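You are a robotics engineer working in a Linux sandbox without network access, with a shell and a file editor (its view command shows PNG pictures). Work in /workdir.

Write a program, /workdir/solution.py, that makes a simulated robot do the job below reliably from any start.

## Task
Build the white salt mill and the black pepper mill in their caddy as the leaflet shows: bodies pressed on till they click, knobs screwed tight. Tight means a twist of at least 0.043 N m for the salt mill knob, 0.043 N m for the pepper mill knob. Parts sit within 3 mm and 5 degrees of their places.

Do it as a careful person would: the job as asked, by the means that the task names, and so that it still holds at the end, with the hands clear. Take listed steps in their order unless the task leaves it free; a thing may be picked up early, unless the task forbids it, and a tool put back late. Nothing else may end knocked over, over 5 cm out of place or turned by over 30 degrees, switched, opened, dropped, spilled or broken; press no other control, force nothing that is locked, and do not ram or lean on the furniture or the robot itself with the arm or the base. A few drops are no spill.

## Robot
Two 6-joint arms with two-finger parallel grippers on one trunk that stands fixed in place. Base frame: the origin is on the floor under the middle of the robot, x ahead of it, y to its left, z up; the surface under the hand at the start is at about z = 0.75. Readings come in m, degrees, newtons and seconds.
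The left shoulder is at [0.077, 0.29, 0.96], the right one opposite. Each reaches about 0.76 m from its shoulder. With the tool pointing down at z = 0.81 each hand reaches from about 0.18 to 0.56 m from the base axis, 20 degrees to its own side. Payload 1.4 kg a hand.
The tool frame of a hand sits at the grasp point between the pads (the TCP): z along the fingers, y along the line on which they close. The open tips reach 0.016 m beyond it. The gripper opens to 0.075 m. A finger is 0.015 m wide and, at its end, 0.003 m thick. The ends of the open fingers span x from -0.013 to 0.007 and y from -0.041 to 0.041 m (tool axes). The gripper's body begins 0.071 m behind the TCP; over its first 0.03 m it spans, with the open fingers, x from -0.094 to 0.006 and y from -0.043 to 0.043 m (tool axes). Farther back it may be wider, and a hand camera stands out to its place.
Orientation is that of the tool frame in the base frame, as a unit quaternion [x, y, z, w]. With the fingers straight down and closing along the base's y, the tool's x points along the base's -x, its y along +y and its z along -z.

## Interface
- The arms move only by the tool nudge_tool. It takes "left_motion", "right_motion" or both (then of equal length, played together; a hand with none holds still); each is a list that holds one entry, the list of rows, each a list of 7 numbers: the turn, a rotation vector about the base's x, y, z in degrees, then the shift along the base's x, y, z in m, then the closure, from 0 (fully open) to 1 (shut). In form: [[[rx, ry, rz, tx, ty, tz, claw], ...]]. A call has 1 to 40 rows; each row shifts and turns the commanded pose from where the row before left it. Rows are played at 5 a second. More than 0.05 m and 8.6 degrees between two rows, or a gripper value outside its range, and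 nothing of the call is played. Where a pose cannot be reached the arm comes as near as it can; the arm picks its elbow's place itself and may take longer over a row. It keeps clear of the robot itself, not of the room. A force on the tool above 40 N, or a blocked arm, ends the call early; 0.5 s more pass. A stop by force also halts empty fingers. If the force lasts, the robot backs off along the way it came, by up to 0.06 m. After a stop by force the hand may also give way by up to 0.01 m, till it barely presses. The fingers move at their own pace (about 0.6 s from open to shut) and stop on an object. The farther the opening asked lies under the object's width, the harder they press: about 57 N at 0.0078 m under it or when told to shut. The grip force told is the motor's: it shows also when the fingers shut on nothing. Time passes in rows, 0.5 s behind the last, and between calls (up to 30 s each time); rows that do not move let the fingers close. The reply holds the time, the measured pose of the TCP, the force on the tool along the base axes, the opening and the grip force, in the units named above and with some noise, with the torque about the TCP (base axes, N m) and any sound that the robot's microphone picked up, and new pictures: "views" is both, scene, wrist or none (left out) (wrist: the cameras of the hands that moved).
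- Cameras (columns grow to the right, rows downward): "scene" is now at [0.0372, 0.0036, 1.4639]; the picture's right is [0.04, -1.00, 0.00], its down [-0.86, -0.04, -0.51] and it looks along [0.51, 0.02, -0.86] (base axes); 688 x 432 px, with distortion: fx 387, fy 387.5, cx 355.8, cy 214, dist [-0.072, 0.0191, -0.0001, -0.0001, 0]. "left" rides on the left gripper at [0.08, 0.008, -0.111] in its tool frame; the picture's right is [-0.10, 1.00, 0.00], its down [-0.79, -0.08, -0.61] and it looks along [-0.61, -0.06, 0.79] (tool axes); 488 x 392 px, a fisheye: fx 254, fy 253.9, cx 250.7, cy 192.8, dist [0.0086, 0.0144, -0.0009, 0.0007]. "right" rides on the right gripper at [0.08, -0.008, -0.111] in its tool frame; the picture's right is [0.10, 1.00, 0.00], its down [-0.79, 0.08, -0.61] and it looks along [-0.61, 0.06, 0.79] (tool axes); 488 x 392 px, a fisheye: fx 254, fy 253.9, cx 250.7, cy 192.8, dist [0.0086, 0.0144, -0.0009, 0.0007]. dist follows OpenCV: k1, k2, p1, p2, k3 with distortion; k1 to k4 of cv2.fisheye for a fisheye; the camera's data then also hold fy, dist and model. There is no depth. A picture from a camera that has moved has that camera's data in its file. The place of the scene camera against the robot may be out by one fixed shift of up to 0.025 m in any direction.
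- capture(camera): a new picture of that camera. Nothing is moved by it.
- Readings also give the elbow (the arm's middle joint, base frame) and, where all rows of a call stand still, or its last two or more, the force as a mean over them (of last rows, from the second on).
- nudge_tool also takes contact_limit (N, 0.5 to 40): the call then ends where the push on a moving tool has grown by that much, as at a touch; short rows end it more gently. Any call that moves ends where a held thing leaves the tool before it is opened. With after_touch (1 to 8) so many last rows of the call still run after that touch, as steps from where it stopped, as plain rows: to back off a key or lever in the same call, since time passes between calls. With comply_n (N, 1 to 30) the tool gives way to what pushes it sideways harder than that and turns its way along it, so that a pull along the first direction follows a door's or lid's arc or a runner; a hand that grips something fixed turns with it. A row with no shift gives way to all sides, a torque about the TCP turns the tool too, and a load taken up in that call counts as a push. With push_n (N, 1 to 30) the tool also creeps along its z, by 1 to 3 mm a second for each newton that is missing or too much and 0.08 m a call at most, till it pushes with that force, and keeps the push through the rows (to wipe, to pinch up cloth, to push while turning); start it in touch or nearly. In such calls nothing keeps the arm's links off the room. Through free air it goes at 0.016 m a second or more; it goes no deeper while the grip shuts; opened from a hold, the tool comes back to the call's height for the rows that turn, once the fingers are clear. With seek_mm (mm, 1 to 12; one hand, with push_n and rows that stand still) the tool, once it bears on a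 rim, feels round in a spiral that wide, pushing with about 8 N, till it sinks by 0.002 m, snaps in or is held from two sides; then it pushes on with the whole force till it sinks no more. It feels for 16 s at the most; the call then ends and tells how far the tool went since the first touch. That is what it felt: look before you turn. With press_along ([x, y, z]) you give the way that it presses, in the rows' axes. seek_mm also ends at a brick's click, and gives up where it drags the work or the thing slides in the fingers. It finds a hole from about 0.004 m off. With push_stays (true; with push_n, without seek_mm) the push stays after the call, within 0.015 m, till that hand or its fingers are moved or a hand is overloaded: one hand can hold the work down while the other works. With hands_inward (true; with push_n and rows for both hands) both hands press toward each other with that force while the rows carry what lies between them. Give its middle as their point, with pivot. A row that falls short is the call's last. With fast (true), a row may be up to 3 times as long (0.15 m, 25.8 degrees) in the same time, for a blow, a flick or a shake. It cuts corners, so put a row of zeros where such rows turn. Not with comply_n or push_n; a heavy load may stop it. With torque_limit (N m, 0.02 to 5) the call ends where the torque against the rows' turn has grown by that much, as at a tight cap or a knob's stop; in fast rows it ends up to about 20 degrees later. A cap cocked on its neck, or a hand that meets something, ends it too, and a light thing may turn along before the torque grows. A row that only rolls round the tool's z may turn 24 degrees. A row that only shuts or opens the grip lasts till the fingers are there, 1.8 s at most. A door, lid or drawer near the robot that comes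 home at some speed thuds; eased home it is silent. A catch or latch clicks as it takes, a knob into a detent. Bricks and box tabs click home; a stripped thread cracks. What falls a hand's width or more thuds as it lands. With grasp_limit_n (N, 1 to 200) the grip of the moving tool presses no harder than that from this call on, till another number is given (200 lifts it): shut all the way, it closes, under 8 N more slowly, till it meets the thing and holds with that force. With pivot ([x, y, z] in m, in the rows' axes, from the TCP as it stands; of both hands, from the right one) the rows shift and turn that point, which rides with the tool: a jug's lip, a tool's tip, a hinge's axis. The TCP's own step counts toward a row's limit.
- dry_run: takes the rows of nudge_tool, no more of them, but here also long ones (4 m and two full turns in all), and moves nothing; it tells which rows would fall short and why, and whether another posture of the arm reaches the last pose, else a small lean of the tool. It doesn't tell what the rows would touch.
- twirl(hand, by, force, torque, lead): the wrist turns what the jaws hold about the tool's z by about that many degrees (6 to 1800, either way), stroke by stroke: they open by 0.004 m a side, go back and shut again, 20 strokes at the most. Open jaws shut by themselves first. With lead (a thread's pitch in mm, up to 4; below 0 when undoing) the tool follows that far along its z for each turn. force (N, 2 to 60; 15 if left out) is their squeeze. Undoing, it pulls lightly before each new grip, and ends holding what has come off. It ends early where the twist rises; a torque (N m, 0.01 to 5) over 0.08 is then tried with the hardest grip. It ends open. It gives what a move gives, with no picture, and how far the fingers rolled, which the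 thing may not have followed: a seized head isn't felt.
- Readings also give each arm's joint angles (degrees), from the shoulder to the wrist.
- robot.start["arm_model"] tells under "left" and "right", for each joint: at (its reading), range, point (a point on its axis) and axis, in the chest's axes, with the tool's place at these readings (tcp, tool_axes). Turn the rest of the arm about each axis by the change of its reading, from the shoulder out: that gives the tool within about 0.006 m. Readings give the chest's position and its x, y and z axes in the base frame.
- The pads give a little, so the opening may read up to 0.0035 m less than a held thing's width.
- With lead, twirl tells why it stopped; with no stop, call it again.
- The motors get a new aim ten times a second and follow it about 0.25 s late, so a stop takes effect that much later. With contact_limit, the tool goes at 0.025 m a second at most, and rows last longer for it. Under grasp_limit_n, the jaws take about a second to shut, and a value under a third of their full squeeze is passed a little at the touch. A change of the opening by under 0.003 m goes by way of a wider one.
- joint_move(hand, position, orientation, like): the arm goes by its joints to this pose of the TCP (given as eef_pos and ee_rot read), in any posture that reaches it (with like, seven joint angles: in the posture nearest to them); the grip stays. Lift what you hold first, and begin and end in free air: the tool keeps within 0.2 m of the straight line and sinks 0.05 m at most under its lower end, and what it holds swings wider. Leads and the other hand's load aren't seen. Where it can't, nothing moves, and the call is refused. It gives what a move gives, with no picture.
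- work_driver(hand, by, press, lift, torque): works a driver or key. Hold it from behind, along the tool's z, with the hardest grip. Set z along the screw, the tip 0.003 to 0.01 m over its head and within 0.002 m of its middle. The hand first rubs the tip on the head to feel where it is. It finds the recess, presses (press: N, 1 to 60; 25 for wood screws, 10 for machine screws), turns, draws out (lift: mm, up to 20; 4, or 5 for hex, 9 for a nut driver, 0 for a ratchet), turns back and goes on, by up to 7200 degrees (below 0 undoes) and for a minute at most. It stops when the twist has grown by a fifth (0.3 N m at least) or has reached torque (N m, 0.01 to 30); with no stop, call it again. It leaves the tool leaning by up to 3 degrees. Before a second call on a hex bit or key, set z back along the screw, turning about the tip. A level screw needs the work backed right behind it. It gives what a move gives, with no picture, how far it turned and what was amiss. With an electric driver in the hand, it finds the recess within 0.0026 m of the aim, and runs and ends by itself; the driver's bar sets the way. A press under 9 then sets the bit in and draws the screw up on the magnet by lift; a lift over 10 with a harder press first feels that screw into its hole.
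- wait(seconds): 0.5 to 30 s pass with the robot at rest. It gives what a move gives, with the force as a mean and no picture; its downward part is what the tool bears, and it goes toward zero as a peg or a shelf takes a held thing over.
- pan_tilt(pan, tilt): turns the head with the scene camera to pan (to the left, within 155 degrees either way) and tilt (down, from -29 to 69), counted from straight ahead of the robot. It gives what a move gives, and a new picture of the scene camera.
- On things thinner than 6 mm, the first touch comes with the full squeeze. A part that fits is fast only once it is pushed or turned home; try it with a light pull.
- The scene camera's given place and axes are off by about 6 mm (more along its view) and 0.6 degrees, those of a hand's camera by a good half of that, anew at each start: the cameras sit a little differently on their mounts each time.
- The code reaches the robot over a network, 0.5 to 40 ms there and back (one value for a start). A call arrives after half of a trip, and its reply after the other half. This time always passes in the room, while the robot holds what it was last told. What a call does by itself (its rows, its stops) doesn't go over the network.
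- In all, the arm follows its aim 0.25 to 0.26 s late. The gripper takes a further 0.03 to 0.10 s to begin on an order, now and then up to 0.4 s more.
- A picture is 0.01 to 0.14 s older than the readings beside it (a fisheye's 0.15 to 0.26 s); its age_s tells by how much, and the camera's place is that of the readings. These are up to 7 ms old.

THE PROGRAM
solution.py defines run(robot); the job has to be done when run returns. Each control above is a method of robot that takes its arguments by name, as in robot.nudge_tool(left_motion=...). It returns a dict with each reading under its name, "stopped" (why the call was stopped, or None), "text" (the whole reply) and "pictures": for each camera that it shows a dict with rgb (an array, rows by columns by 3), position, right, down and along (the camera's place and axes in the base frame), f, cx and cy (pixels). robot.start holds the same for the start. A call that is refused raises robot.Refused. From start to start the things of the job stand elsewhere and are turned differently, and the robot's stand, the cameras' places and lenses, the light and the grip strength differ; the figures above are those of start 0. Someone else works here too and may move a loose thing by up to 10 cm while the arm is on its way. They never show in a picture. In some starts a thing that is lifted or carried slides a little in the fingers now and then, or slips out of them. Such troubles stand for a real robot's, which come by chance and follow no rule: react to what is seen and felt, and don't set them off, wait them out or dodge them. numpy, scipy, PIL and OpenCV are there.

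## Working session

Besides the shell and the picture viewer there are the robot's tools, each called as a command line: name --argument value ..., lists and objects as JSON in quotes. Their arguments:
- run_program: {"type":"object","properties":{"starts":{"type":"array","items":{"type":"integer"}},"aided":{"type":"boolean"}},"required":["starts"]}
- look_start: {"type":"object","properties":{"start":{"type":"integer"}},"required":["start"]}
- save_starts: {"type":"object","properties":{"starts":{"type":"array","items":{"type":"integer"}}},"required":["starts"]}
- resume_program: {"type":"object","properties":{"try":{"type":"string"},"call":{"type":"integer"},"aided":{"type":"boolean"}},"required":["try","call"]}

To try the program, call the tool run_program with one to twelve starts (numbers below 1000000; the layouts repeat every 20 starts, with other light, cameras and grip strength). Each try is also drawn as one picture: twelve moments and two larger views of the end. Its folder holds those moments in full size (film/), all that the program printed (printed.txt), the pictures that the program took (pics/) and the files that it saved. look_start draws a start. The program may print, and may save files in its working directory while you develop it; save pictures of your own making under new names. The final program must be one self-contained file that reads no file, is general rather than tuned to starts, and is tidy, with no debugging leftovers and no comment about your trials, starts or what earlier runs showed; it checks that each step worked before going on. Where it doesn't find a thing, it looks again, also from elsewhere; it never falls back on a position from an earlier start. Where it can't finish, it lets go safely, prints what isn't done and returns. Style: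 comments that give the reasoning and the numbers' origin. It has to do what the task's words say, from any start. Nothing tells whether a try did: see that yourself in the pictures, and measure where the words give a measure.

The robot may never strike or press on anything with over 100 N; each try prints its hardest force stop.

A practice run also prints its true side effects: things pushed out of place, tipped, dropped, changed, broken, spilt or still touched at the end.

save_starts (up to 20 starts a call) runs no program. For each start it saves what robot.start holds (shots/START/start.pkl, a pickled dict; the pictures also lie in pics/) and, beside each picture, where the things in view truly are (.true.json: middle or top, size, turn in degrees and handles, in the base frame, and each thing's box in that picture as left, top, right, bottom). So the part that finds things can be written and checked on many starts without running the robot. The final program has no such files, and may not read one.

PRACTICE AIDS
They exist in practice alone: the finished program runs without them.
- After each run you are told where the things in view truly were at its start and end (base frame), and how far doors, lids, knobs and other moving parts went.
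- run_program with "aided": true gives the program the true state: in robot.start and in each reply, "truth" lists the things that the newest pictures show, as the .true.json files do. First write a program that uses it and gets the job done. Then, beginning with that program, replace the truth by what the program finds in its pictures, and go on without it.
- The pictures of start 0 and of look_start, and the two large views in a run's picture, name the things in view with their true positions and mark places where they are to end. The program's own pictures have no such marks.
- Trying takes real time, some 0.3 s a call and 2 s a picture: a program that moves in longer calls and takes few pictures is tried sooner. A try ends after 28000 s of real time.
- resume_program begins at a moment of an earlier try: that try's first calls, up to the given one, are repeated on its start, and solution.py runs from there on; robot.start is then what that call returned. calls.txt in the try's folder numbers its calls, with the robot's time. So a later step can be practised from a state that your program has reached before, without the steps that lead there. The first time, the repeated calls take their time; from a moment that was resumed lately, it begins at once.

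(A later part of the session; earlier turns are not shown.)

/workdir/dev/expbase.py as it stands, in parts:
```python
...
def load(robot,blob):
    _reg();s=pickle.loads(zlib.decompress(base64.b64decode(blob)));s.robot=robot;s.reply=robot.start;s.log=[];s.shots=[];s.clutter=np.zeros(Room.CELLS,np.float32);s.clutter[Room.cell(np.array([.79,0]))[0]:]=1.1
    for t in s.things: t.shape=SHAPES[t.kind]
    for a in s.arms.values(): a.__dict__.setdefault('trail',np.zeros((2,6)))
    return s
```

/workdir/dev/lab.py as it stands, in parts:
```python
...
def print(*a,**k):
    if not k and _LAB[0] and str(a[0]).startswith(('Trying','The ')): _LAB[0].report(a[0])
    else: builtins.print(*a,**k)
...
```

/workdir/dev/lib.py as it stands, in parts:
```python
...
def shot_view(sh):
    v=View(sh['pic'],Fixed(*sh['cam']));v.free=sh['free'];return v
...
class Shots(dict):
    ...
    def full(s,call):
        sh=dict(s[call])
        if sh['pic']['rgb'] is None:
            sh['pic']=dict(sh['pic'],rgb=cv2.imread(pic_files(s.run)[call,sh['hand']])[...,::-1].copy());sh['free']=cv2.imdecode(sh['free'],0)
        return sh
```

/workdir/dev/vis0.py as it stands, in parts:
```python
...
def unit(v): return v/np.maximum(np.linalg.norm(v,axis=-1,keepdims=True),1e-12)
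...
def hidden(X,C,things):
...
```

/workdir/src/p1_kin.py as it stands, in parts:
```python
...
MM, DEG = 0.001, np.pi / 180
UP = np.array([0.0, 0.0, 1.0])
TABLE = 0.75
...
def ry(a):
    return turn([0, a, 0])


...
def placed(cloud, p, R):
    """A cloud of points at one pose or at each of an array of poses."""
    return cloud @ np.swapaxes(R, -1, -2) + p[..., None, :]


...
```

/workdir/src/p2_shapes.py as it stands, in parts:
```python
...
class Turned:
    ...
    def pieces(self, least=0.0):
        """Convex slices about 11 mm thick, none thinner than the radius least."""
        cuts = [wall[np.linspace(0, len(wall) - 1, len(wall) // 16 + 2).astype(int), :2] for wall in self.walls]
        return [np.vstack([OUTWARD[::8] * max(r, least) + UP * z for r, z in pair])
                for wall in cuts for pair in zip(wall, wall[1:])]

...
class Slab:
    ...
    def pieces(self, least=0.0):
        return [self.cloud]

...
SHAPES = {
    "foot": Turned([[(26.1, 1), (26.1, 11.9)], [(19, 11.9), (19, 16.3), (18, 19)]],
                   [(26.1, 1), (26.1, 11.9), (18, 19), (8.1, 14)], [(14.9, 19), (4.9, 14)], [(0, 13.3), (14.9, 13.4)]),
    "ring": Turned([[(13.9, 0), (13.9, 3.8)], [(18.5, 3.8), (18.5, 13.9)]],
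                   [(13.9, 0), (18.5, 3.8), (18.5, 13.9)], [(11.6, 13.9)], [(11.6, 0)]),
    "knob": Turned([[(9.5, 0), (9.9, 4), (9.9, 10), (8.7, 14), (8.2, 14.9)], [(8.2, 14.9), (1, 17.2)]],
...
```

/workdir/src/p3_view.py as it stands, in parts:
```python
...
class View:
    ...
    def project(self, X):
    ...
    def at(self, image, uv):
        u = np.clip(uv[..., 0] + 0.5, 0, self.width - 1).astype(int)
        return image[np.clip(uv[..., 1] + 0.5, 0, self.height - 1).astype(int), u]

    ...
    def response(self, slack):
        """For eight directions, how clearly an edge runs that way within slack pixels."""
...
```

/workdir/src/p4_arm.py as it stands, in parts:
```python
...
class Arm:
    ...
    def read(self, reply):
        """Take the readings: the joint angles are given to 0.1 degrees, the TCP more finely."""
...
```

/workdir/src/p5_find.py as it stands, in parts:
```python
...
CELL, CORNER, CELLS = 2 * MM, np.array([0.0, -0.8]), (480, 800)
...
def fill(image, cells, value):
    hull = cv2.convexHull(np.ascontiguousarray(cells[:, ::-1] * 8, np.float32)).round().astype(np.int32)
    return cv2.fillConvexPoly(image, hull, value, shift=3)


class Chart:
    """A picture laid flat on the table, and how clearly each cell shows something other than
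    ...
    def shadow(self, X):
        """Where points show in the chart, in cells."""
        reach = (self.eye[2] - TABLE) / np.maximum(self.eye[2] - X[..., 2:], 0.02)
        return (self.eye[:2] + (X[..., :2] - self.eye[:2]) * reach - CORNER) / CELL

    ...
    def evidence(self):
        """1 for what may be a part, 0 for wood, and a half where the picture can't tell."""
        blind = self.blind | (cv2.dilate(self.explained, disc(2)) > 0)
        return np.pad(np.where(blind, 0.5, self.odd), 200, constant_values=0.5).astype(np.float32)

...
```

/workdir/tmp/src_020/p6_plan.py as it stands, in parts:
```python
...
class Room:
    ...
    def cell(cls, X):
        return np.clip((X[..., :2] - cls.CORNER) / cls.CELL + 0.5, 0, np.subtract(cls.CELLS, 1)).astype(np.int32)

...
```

View /workdir/tmp/f.png

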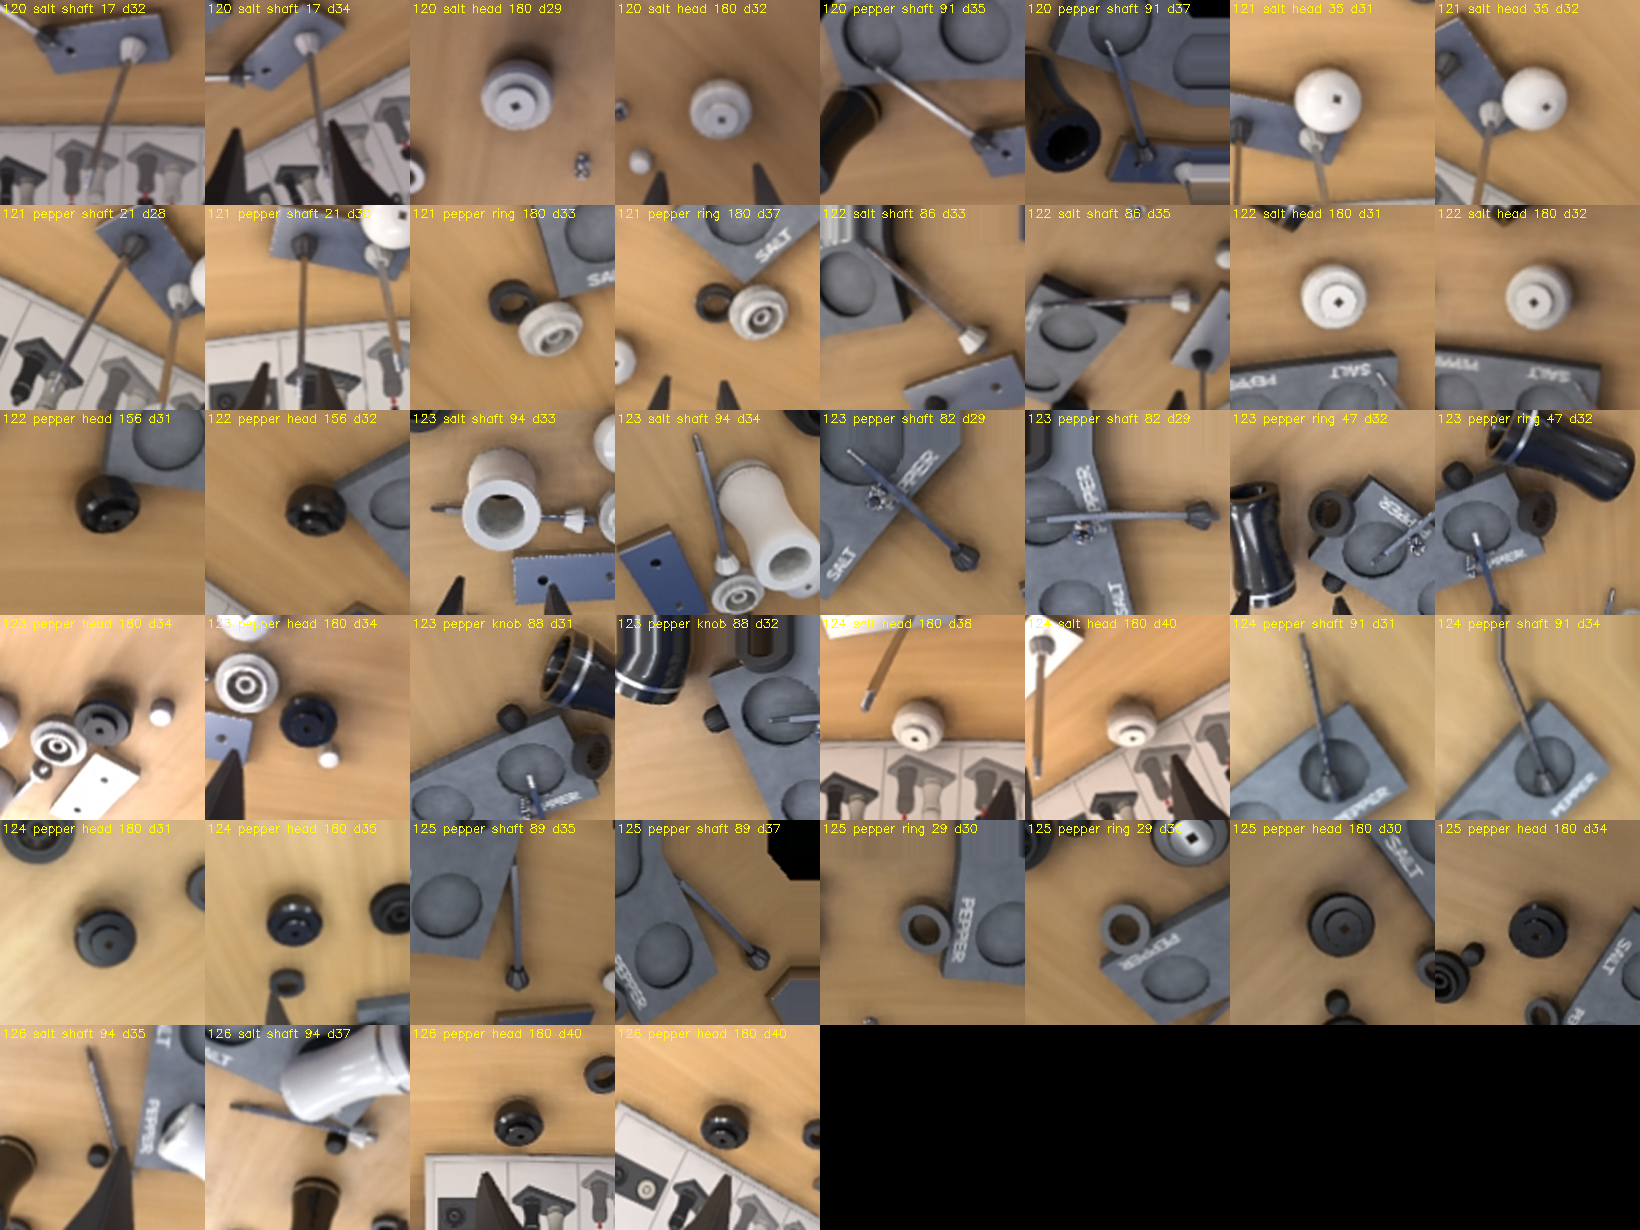

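```bash
cd /workdir; export OMP_NUM_THREADS=1; cat > dev/fall_new.py <<'E'
@lru_cache
def aspects(shape):
    """The edges that show at every 6 degrees from a part's axis, to an eye 0.3 m off in its
    xz-plane: 70 rows each about its middle, and their whole length."""
    middle, sets = UP * shape.height / 2, []
    for angle in range(0, 181, 6):
        eye = middle + 0.3 * ry(angle * DEG)[:, 2]
        rows = shape.edges(eye)
        rows = rows[~hidden(rows[:, :3], eye, [(shape, 0 * UP, np.eye(3))])]
        flat = (rows[:, :3] @ ry(angle * DEG))[:, :2]
        sets.append(rows[np.unique(np.floor(flat / (1.5 * MM)), axis=0, return_index=True)[1], :6] - [*middle, 0, 0, 0])
    lengths = np.array([len(rows) for rows in sets])
    return np.array([rows[np.linspace(0, len(rows) - 1, 70).astype(int)] for rows in sets], np.float32), lengths / lengths.mean()

BASE=.3
def merits(chart, evidence, shape, middles, axes, slack, parts=False):
    view, (rows, lengths) = chart.view, aspects(shape)
    sight = unit(view.p - middles)
    across = unit(np.cross(axes, sight))
    R = np.stack([np.cross(across, axes), across, axes], axis=-1)
    k = np.round(np.arccos(np.clip((sight * axes).sum(axis=1), -1, 1)) / (6 * DEG)).astype(int)
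    X = placed(rows[k, :, :3], middles, R)
    uv = view.project(X).reshape(len(X), -1, 2)
    along = view.project(placed(rows[k, :, :3] + MM * rows[k, :, 3:], middles, R)).reshape(uv.shape) - uv
    u = np.clip(uv[..., 0] + 0.5, 0, view.width - 1).astype(np.int32)
    v = np.clip(uv[..., 1] + 0.5, 0, view.height - 1).astype(np.int32)
    way = np.round(np.arctan2(along[..., 0], -along[..., 1]) * 8 / np.pi).astype(int) % 8
    edges = np.where(view.free[v, u], view.response(slack)[way, v, u]-BASE, 0).mean(axis=1)*lengths[k]
    cells = cell(chart.shadow(placed(rows[k, :, :3] * [0.6, 0.6, 0.9], middles, R)) * CELL + CORNER)
    colour = evidence[cells[..., 0], cells[..., 1]].mean(axis=1)-.5
    return (edges,colour) if parts else edges + CW*colour
CW=.6
def depth(shape, axes):
    """How far a part reaches under its middle"""
    r, z = shape.profile[::4].T
    return (np.sqrt(np.maximum(1 - axes[:, 2:] ** 2,0)) * r - axes[:, 2:] * (z - shape.height / 2)).max(axis=1)

def locate(charts, shape, seeds, rng, N=6000):
    evidences=[c.evidence()[200:-200,200:-200] for c in charts]
    axes = unit(rng.standard_normal((N, 3)) * [1, 1, 1.0*shape.radius/shape.height*1.5])
    middles = seeds[rng.integers(len(seeds), size=N)] + axes * rng.uniform(-.4,.4,(N,1))*shape.height
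    middles[:,2]=TABLE+depth(shape,axes)+rng.exponential(.004,N)
    span=max(shape.height/2,shape.radius)
    for slack,keep in ((4,150),(3,80),(2,40),(2,20),(1,12),(1,5),(1,1)):
        gap=middles[:,2]-depth(shape,axes)-TABLE
        m=np.mean([merits(c,e,shape,middles,axes,slack) for c,e in zip(charts,evidences)],axis=0)-2*np.abs(gap)-20*np.maximum(-gap-.002,0)
        order=np.argsort(-m)
        # keep the best of each direction
        bins=np.round(axes[order]*2.5).astype(int)@[1,11,121]
        first=np.sort(np.unique(bins,return_index=True)[1])
        best=np.r_[order[first[:max(keep//3,1)]],order[:keep]]
        if keep==1: return m[order[0]],middles[order[0]],axes[order[0]],[(round(m[order[i]],2),int(np.arccos(axes[order[i],2])/DEG)) for i in first[:4]]
        k=best[rng.integers(len(best),size=1200)];step=slack*MM*rng.uniform(.2,1.3,(len(k),1))
        middles=np.vstack([middles[best],middles[k]+step*rng.standard_normal((len(k),3))])
        axes=np.vstack([axes[best],unit(axes[k]+1.5*step/span*rng.standard_normal((len(k),3)))])
E
cat > dev/fallen1.py <<'E'
exec(open('/workdir/dev/lib.py').read());exec(open('/workdir/dev/fall_new.py').read())
rng=np.random.default_rng(0);out={}
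for st in sys.argv[2:]:
    S=Shots('030_start'+st);calls=sorted(S)[-18:];T=S[calls[-1]]['truth']
    L=pickle.load(open(S.run+'/log.pkl','rb'))
    off=S[calls[-1]]['things']['caddy'][0]-T['caddy']['centre'];off[2]=0
    charts={}
    for c in calls:
        sh=S.full(c);v=shot_view(sh);ch=Chart(v)
        for n,(p,R) in sh['things'].items():
            for X in SHAPES[n.split()[-1]].pieces(.005): fill(ch.explained,ch.shadow(placed(X,p,R)),1)
        charts[c]=ch
    for n,t in T.items():
        kind=n.split()[-1]
        if kind not in sys.argv[1] or kind=='spring': continue
        shape=SHAPES[kind];c0=np.array(t['centre'])+off
        use=sorted([ch for ch in charts.values() if ch.view.at(ch.view.free,ch.view.project(c0)+np.array([[0,0],[15,0],[-15,0],[0,15],[0,-15]])).all()],key=lambda ch:np.linalg.norm(ch.eye-c0))[:5]
        if not use: print(st,n,'unseen');continue
        r=.06 if kind=='shaft' else .012
        X=c0+rng.uniform(-r,r,(4000,3))*[1,1,0];e=np.mean([ch.evidence()[200:-200,200:-200][tuple(cell(ch.shadow(X)*CELL+CORNER).T)] for ch in use],axis=0)
        t0=time.time();m,p,a,alts=locate(use,shape,X[e>=min(.6,e.max())],rng)
        tilt=np.arccos(a[2])/DEG;bad=abs(tilt-t['tilt'])>15 or np.linalg.norm(p-c0)>.01
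        print('BAD' if bad else '   ',st,n,len(use),'m %.2f'%m,(p-c0)*1000,'tilt %.0f/%d az %.0f yaw %d'%(tilt,t['tilt'],np.arctan2(a[1],a[0])/DEG,t['yaw']),[(float(x),y) for x,y in alts],'%.0fs'%(time.time()-t0),flush=True)
        out[st,n]=(p,a)
    pickle.dump(out,open(f'/workdir/tmp/fallen_{sys.argv[2]}.pkl','wb'))
E
(python3 dev/fallen1.py head,shaft,body,ring,knob,foot 120 121 122 123 > tmp/fa.txt 2>&1 &  python3 dev/fallen1.py head,shaft,body,ring,knob,foot 124 125 126 > tmp/fb.txt 2>&1; wait); cat tmp/fa.txt tmp/fb.txt | sort -k1.13,1.30 | cut -c1-170
```

```text
    126 salt body 5 m 0.56 [ 0.32 -0.41 -1.43] tilt 93/96 az -119 yaw -20 [(0.56, 93)] 1s
    121 salt body 5 m 0.70 [-1.05  1.16  0.64] tilt 90/91 az 177 yaw -94 [(0.7, 90)] 1s
    125 salt body 5 m 0.70 [-3.12 -1.34  0.34] tilt 90/91 az 98 yaw -168 [(0.7, 90), (0.61, 89)] 1s
    120 salt body 5 m 0.71 [-1.24 -0.72  0.41] tilt 93/91 az 126 yaw -143 [(0.71, 93), (0.71, 92)] 1s
    122 salt body 5 m 0.81 [-4.12  0.49 -1.05] tilt 92/91 az -156 yaw 115 [(0.81, 92)] 1s
    123 salt body 5 m 0.82 [-1.08 -0.25 -0.22] tilt 1/0 az -151 yaw 175 [(0.82, 0)] 1s
    124 salt body 5 m 0.85 [ 2.4   1.36 -0.15] tilt 92/91 az 172 yaw -97 [(0.85, 92), (0.78, 91)] 1s
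    120 salt foot 5 m 1.09 [-2.79  1.39  0.32] tilt 1/0 az 143 yaw 117 [(1.09, 1), (0.94, 14), (0.84, 14)] 1s
    126 salt foot 5 m 1.12 [ 0.68  1.33 -0.25] tilt 1/0 az -77 yaw -152 [(1.12, 0), (1.01, 13), (0.85, 12)] 1s
    122 salt foot 5 m 1.14 [-3.53  1.94 -0.37] tilt 4/0 az -174 yaw -156 [(1.14, 4), (0.98, 13), (0.95, 14)] 1s
    121 salt foot 5 m 1.18 [0.32 1.08 0.53] tilt 13/17 az 133 yaw -102 [(1.18, 12), (1.18, 19), (1.18, 17), (1.17, 16)] 1s
    125 salt foot 5 m 1.19 [-2.1   2.17  1.12] tilt 6/0 az 139 yaw -87 [(1.19, 6), (1.14, 13), (1.11, 12)] 1s
    123 salt foot 5 m 1.25 [-0.34  1.16  0.93] tilt 7/0 az -165 yaw 134 [(1.25, 6), (1.18, 12), (1.0, 14), (0.98, 19)] 1s
    124 salt foot 5 m 1.28 [ 2.04 -0.58  0.08] tilt 6/0 az 126 yaw 129 [(1.28, 5), (1.21, 13), (1.21, 12)] 1s
    121 salt head 5 m 0.69 [-0.33 -0.23  2.55] tilt 39/35 az -155 yaw 168 [(0.69, 39), (0.68, 42), (0.66, 26), (0.63, 39)] 1s
    125 salt head 5 m 0.72 [-0.31 -0.82  1.61] tilt 7/0 az -178 yaw 36 [(0.72, 7), (0.71, 12), (0.61, 19), (0.52, 16)] 1s
    124 salt head 5 m 0.74 [ 1.36 -2.09 -0.41] tilt 175/180 az 39 yaw -82 [(0.74, 175), (0.69, 167), (0.67, 167)] 1s
BAD 126 salt head 5 m 0.75 [-2.44 -0.74  2.69] tilt 30/0 az -126 yaw 159 [(0.75, 30), (0.73, 25), (0.62, 39)] 1s
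    120 salt head 5 m 0.81 [-0.6  -0.49  0.64] tilt 171/180 az 7 yaw -49 [(0.81, 170), (0.78, 168), (0.7, 164)] 1s
    123 salt head 5 m 0.82 [-0.39  0.75  1.13] tilt 7/0 az -171 yaw 129 [(0.82, 7), (0.8, 11), (0.73, 15), (0.66, 11)] 1s
    122 salt head 5 m 0.83 [ 0.47 -1.83  0.46] tilt 178/180 az -18 yaw -48 [(0.83, 177), (0.76, 165), (0.76, 167), (0.69, 164)] 1s
BAD 120 salt knob 5 m 0.81 [-1.26  0.25  3.1 ] tilt 40/0 az -152 yaw -176 [(0.81, 40), (0.8, 40), (0.79, 29), (0.79, 40)] 1s
    124 salt knob 5 m 0.85 [ 0.52 -0.63  1.67] tilt 7/0 az -151 yaw -29 [(0.85, 6), (0.84, 13), (0.84, 17), (0.83, 16)] 1s
    123 salt knob 5 m 0.85 [-0.88  0.45  2.31] tilt 14/0 az 171 yaw -137 [(0.85, 13), (0.84, 13), (0.83, 25), (0.81, 20)] 1s
BAD 121 salt knob 5 m 0.86 [-0.33  0.38  3.28] tilt 44/0 az 177 yaw -106 [(0.86, 43), (0.84, 35), (0.82, 53), (0.81, 44)] 1s
BAD 122 salt knob 5 m 0.86 [-0.91  0.06  2.86] tilt 28/0 az 153 yaw -21 [(0.86, 28), (0.85, 27), (0.82, 16), (0.82, 13)] 1s
    125 salt knob 5 m 0.87 [-2.75 -0.89  1.33] tilt 5/0 az -85 yaw 30 [(0.87, 5), (0.86, 15), (0.82, 14), (0.8, 14)] 1s
BAD 126 salt knob 5 m 0.88 [-0.96  0.28  3.75] tilt 41/0 az -128 yaw -129 [(0.88, 41), (0.85, 46), (0.84, 37), (0.81, 55)] 1s
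BAD 122 salt ring 5 m 0.71 [-5.97  2.17  2.07] tilt 161/0 az 69 yaw 4 [(0.71, 161), (0.7, 167), (0.68, 162), (0.68, 162)] 1s
BAD 124 salt ring 5 m 0.92 [ 2.57 -1.41  3.75] tilt 164/0 az 18 yaw -5 [(0.92, 163), (0.9, 168), (0.89, 164), (0.89, 156)] 1s
BAD 123 salt ring 5 m 0.92 [-0.85  1.55  4.39] tilt 171/0 az -156 yaw 88 [(0.92, 171), (0.91, 167), (0.88, 167), (0.84, 162)] 1s
BAD 120 salt ring 5 m 0.95 [-1.64  0.85  5.67] tilt 167/0 az -55 yaw 6 [(0.95, 167), (0.94, 166), (0.92, 162), (0.92, 166)] 1s
BAD 125 salt ring 5 m 0.98 [ 0.08 -0.37  4.97] tilt 168/0 az -29 yaw -79 [(0.98, 168), (0.98, 168), (0.96, 164), (0.95, 159)] 1s
BAD 126 salt ring 5 m 0.98 [ 1.38 -0.19  3.09] tilt 170/0 az -41 yaw 168 [(0.98, 169), (0.96, 165), (0.95, 165), (0.92, 163)] 1s
BAD 121 salt ring 5 m 0.98 [-1.25  1.83  4.47] tilt 176/0 az -120 yaw -175 [(0.98, 175), (0.95, 167), (0.93, 166), (0.93, 166)] 1s
BAD 125 salt shaft 5 m 0.29 [-15.45 -74.57 -19.68] tilt 47/0 az 131 yaw -80 [(0.29, 47), (0.28, 48)] 1s
BAD 124 salt shaft 5 m 0.32 [102.68  -7.65 -22.42] tilt 47/0 az 143 yaw -87 [(0.32, 46), (0.31, 50), (0.29, 53), (0.28, 53)] 1s
BAD 121 salt shaft 5 m 0.40 [ 79.46   9.27 -54.61] tilt 101/0 az -76 yaw -106 [(0.4, 100), (0.39, 101), (0.38, 99), (0.35, 101)] 1s
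    120 salt shaft 5 m 0.45 [-0.76  1.06 -0.64] tilt 16/17 az -32 yaw -91 [(0.45, 16), (0.43, 13), (0.38, 17), (0.28, 16)] 1s
    122 salt shaft 5 m 0.59 [ 0.53  1.   -0.58] tilt 86/86 az -147 yaw -59 [(0.59, 86), (0.51, 87)] 1s
    123 salt shaft 5 m 0.62 [-1.13  0.18  0.13] tilt 95/94 az -103 yaw -12 [(0.62, 94), (0.6, 94)] 1s
    126 salt shaft 5 m 0.70 [-0.5   0.51  0.3 ] tilt 95/94 az -160 yaw -66 [(0.7, 95)] 1s
    121 pepper body 3 m 0.83 [0.28 0.87 0.68] tilt 88/91 az -147 yaw 110 [(0.83, 88), (0.74, 89)] 1s
    122 pepper body 5 m 0.73 [ 0.48 -2.13 -0.7 ] tilt 91/91 az -126 yaw -36 [(0.73, 90), (0.71, 92)] 1s
    124 pepper body 5 m 0.83 [ 0.39 -0.8  -0.68] tilt 1/0 az -97 yaw 174 [(0.83, 0)] 1s
    125 pepper body 5 m 0.88 [3.43 2.49 1.21] tilt 3/0 az -166 yaw -2 [(0.88, 2)] 1s
    123 pepper body 5 m 0.89 [-1.12  0.46  0.38] tilt 91/91 az 141 yaw 52 [(0.89, 91), (0.87, 90)] 1s
    120 pepper body 5 m 0.91 [ 1.71  0.32 -0.58] tilt 1/0 az 41 yaw 100 [(0.91, 0)] 1s
    126 pepper body 5 m 0.98 [0.75 0.39 0.12] tilt 0/0 az -99 yaw -97 [(0.98, 0)] 1s
    124 pepper foot 5 m 1.21 [-1.64 -1.13 -0.8 ] tilt 3/0 az 69 yaw 0 [(1.21, 3), (1.05, 12)] 1s
    120 pepper foot 5 m 1.23 [-0.53 -2.34  1.11] tilt 10/0 az 169 yaw -136 [(1.23, 10), (1.23, 11), (1.08, 16), (1.06, 17)] 1s
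    123 pepper foot 5 m 1.25 [-2.23  0.73  0.46] tilt 7/0 az -17 yaw -108 [(1.25, 6), (1.16, 12), (0.94, 17)] 1s
    121 pepper foot 5 m 1.27 [-0.29 -0.26  0.57] tilt 2/0 az -157 yaw -131 [(1.27, 1), (1.12, 12), (1.11, 14)] 1s
    125 pepper foot 5 m 1.27 [ 1.64 -0.65  0.75] tilt 7/0 az 171 yaw -94 [(1.27, 6), (1.23, 12)] 1s
    122 pepper foot 5 m 1.28 [2.89 0.17 0.05] tilt 3/0 az 150 yaw 139 [(1.28, 3), (1.2, 12), (1.1, 11)] 1s
    126 pepper foot 5 m 1.34 [ 1.62 -0.44  0.26] tilt 5/0 az -156 yaw 32 [(1.34, 5), (1.27, 13), (1.22, 13)] 1s
BAD 122 pepper head 5 m 0.80 [1.3  0.39 1.57] tilt 33/156 az -172 yaw 73 [(0.8, 32), (0.78, 37), (0.75, 40), (0.72, 36)] 1s
BAD 121 pepper head 5 m 0.81 [-0.61  2.41 -0.2 ] tilt 162/0 az -18 yaw -122 [(0.81, 161), (0.78, 155), (0.76, 167), (0.76, 161)] 1s
    124 pepper head 5 m 0.84 [ 0.2  -1.75 -0.29] tilt 176/180 az 19 yaw 28 [(0.84, 176), (0.84, 17), (0.8, 11), (0.77, 167)] 1s
    120 pepper head 5 m 0.85 [-0.7  -0.58  1.13] tilt 14/0 az -176 yaw -106 [(0.85, 14), (0.84, 9), (0.75, 23)] 1s
    123 pepper head 5 m 0.85 [0.02 1.24 0.39] tilt 175/180 az -13 yaw -52 [(0.85, 174), (0.79, 166), (0.75, 166), (0.74, 162)] 1s
    126 pepper head 5 m 0.85 [ 1.73  0.73 -0.94] tilt 173/180 az 12 yaw -17 [(0.85, 173), (0.83, 167), (0.74, 166)] 1s
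    125 pepper head 5 m 0.88 [ 2.16 -1.08  0.21] tilt 178/180 az 106 yaw 178 [(0.88, 177), (0.83, 167), (0.81, 167), (0.79, 166)] 1s
BAD 123 pepper knob 5 m 0.71 [-2.34 -0.3   4.15] tilt 33/88 az 154 yaw 20 [(0.71, 33), (0.69, 29), (0.68, 37), (0.67, 43)] 1s
BAD 124 pepper knob 5 m 0.78 [-3.87 -1.08  2.21] tilt 35/0 az 141 yaw 110 [(0.78, 35), (0.78, 10), (0.77, 26), (0.76, 16)] 1s
    126 pepper knob 5 m 0.89 [-0.33  0.71  0.69] tilt 3/0 az 154 yaw -62 [(0.89, 2), (0.87, 14), (0.86, 12), (0.86, 12)] 1s
    125 pepper knob 5 m 0.90 [ 2.52 -0.22  0.88] tilt 11/0 az 175 yaw -163 [(0.9, 11), (0.9, 11), (0.85, 17), (0.84, 15)] 1s
BAD 120 pepper knob 5 m 0.95 [ 0.46 -0.09  2.11] tilt 16/0 az -135 yaw 108 [(0.95, 16), (0.94, 16), (0.94, 16), (0.94, 16)] 1s
BAD 121 pepper knob 5 m 0.96 [-0.53 -0.02  1.8 ] tilt 17/0 az 145 yaw 40 [(0.96, 16), (0.95, 7), (0.94, 15), (0.93, 18)] 1s
    122 pepper knob 5 m 0.97 [ 1.   -1.33  0.48] tilt 3/0 az -150 yaw -97 [(0.97, 3), (0.96, 12), (0.93, 17), (0.93, 14)] 1s
BAD 123 pepper ring 5 m 0.62 [-3.64 -1.16  2.07] tilt 136/47 az -2 yaw -80 [(0.62, 136), (0.61, 143), (0.58, 126), (0.58, 132)] 1s
BAD 125 pepper ring 5 m 0.82 [ 3.92 -1.93 -1.33] tilt 153/29 az 60 yaw 76 [(0.82, 152), (0.8, 152), (0.75, 153), (0.73, 139)] 1s
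BAD 120 pepper ring 5 m 0.83 [-0.69 -0.94  3.9 ] tilt 162/0 az 46 yaw -143 [(0.83, 161), (0.83, 163), (0.82, 170), (0.81, 162)] 1s
    121 pepper ring 5 m 0.86 [-0.98 -0.75  0.18] tilt 173/180 az 33 yaw -78 [(0.86, 173), (0.82, 167), (0.8, 165), (0.75, 158)] 1s
BAD 126 pepper ring 5 m 0.90 [0.37 1.27 0.79] tilt 169/0 az -6 yaw -35 [(0.9, 169), (0.9, 168), (0.83, 163), (0.82, 165)] 1s
BAD 122 pepper ring 5 m 0.91 [ 3.99 -1.27  1.37] tilt 172/0 az 15 yaw 108 [(0.91, 171), (0.89, 168), (0.86, 165), (0.85, 167)] 1s
BAD 124 pepper ring 5 m 0.92 [-1.69 -1.03  2.1 ] tilt 167/0 az 16 yaw 3 [(0.92, 167), (0.92, 168), (0.91, 166), (0.89, 161)] 1s
BAD 122 pepper shaft 5 m 0.29 [ 80.47  19.16 -54.87] tilt 100/0 az 77 yaw -71 [(0.29, 99), (0.29, 98), (0.26, 101), (0.25, 101)] 1s
BAD 126 pepper shaft 5 m 0.34 [1.98 0.74 7.35] tilt 170/0 az -175 yaw -80 [(0.34, 170), (0.32, 168)] 1s
    124 pepper shaft 5 m 0.45 [-1.31  0.16  0.17] tilt 90/91 az -120 yaw 152 [(0.45, 90)] 1s
    121 pepper shaft 5 m 0.47 [ 1.52  0.74 -0.08] tilt 22/21 az -6 yaw -92 [(0.47, 21)] 1s
    120 pepper shaft 5 m 0.53 [-0.5  -0.42  1.24] tilt 90/91 az -138 yaw -49 [(0.53, 89)] 1s
    123 pepper shaft 5 m 0.70 [ 0.69  0.4  -1.33] tilt 83/82 az -93 yaw 101 [(0.7, 82)] 1s
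    125 pepper shaft 5 m 0.71 [0.69 0.64 1.94] tilt 87/89 az -159 yaw -60 [(0.71, 86)] 1s
```

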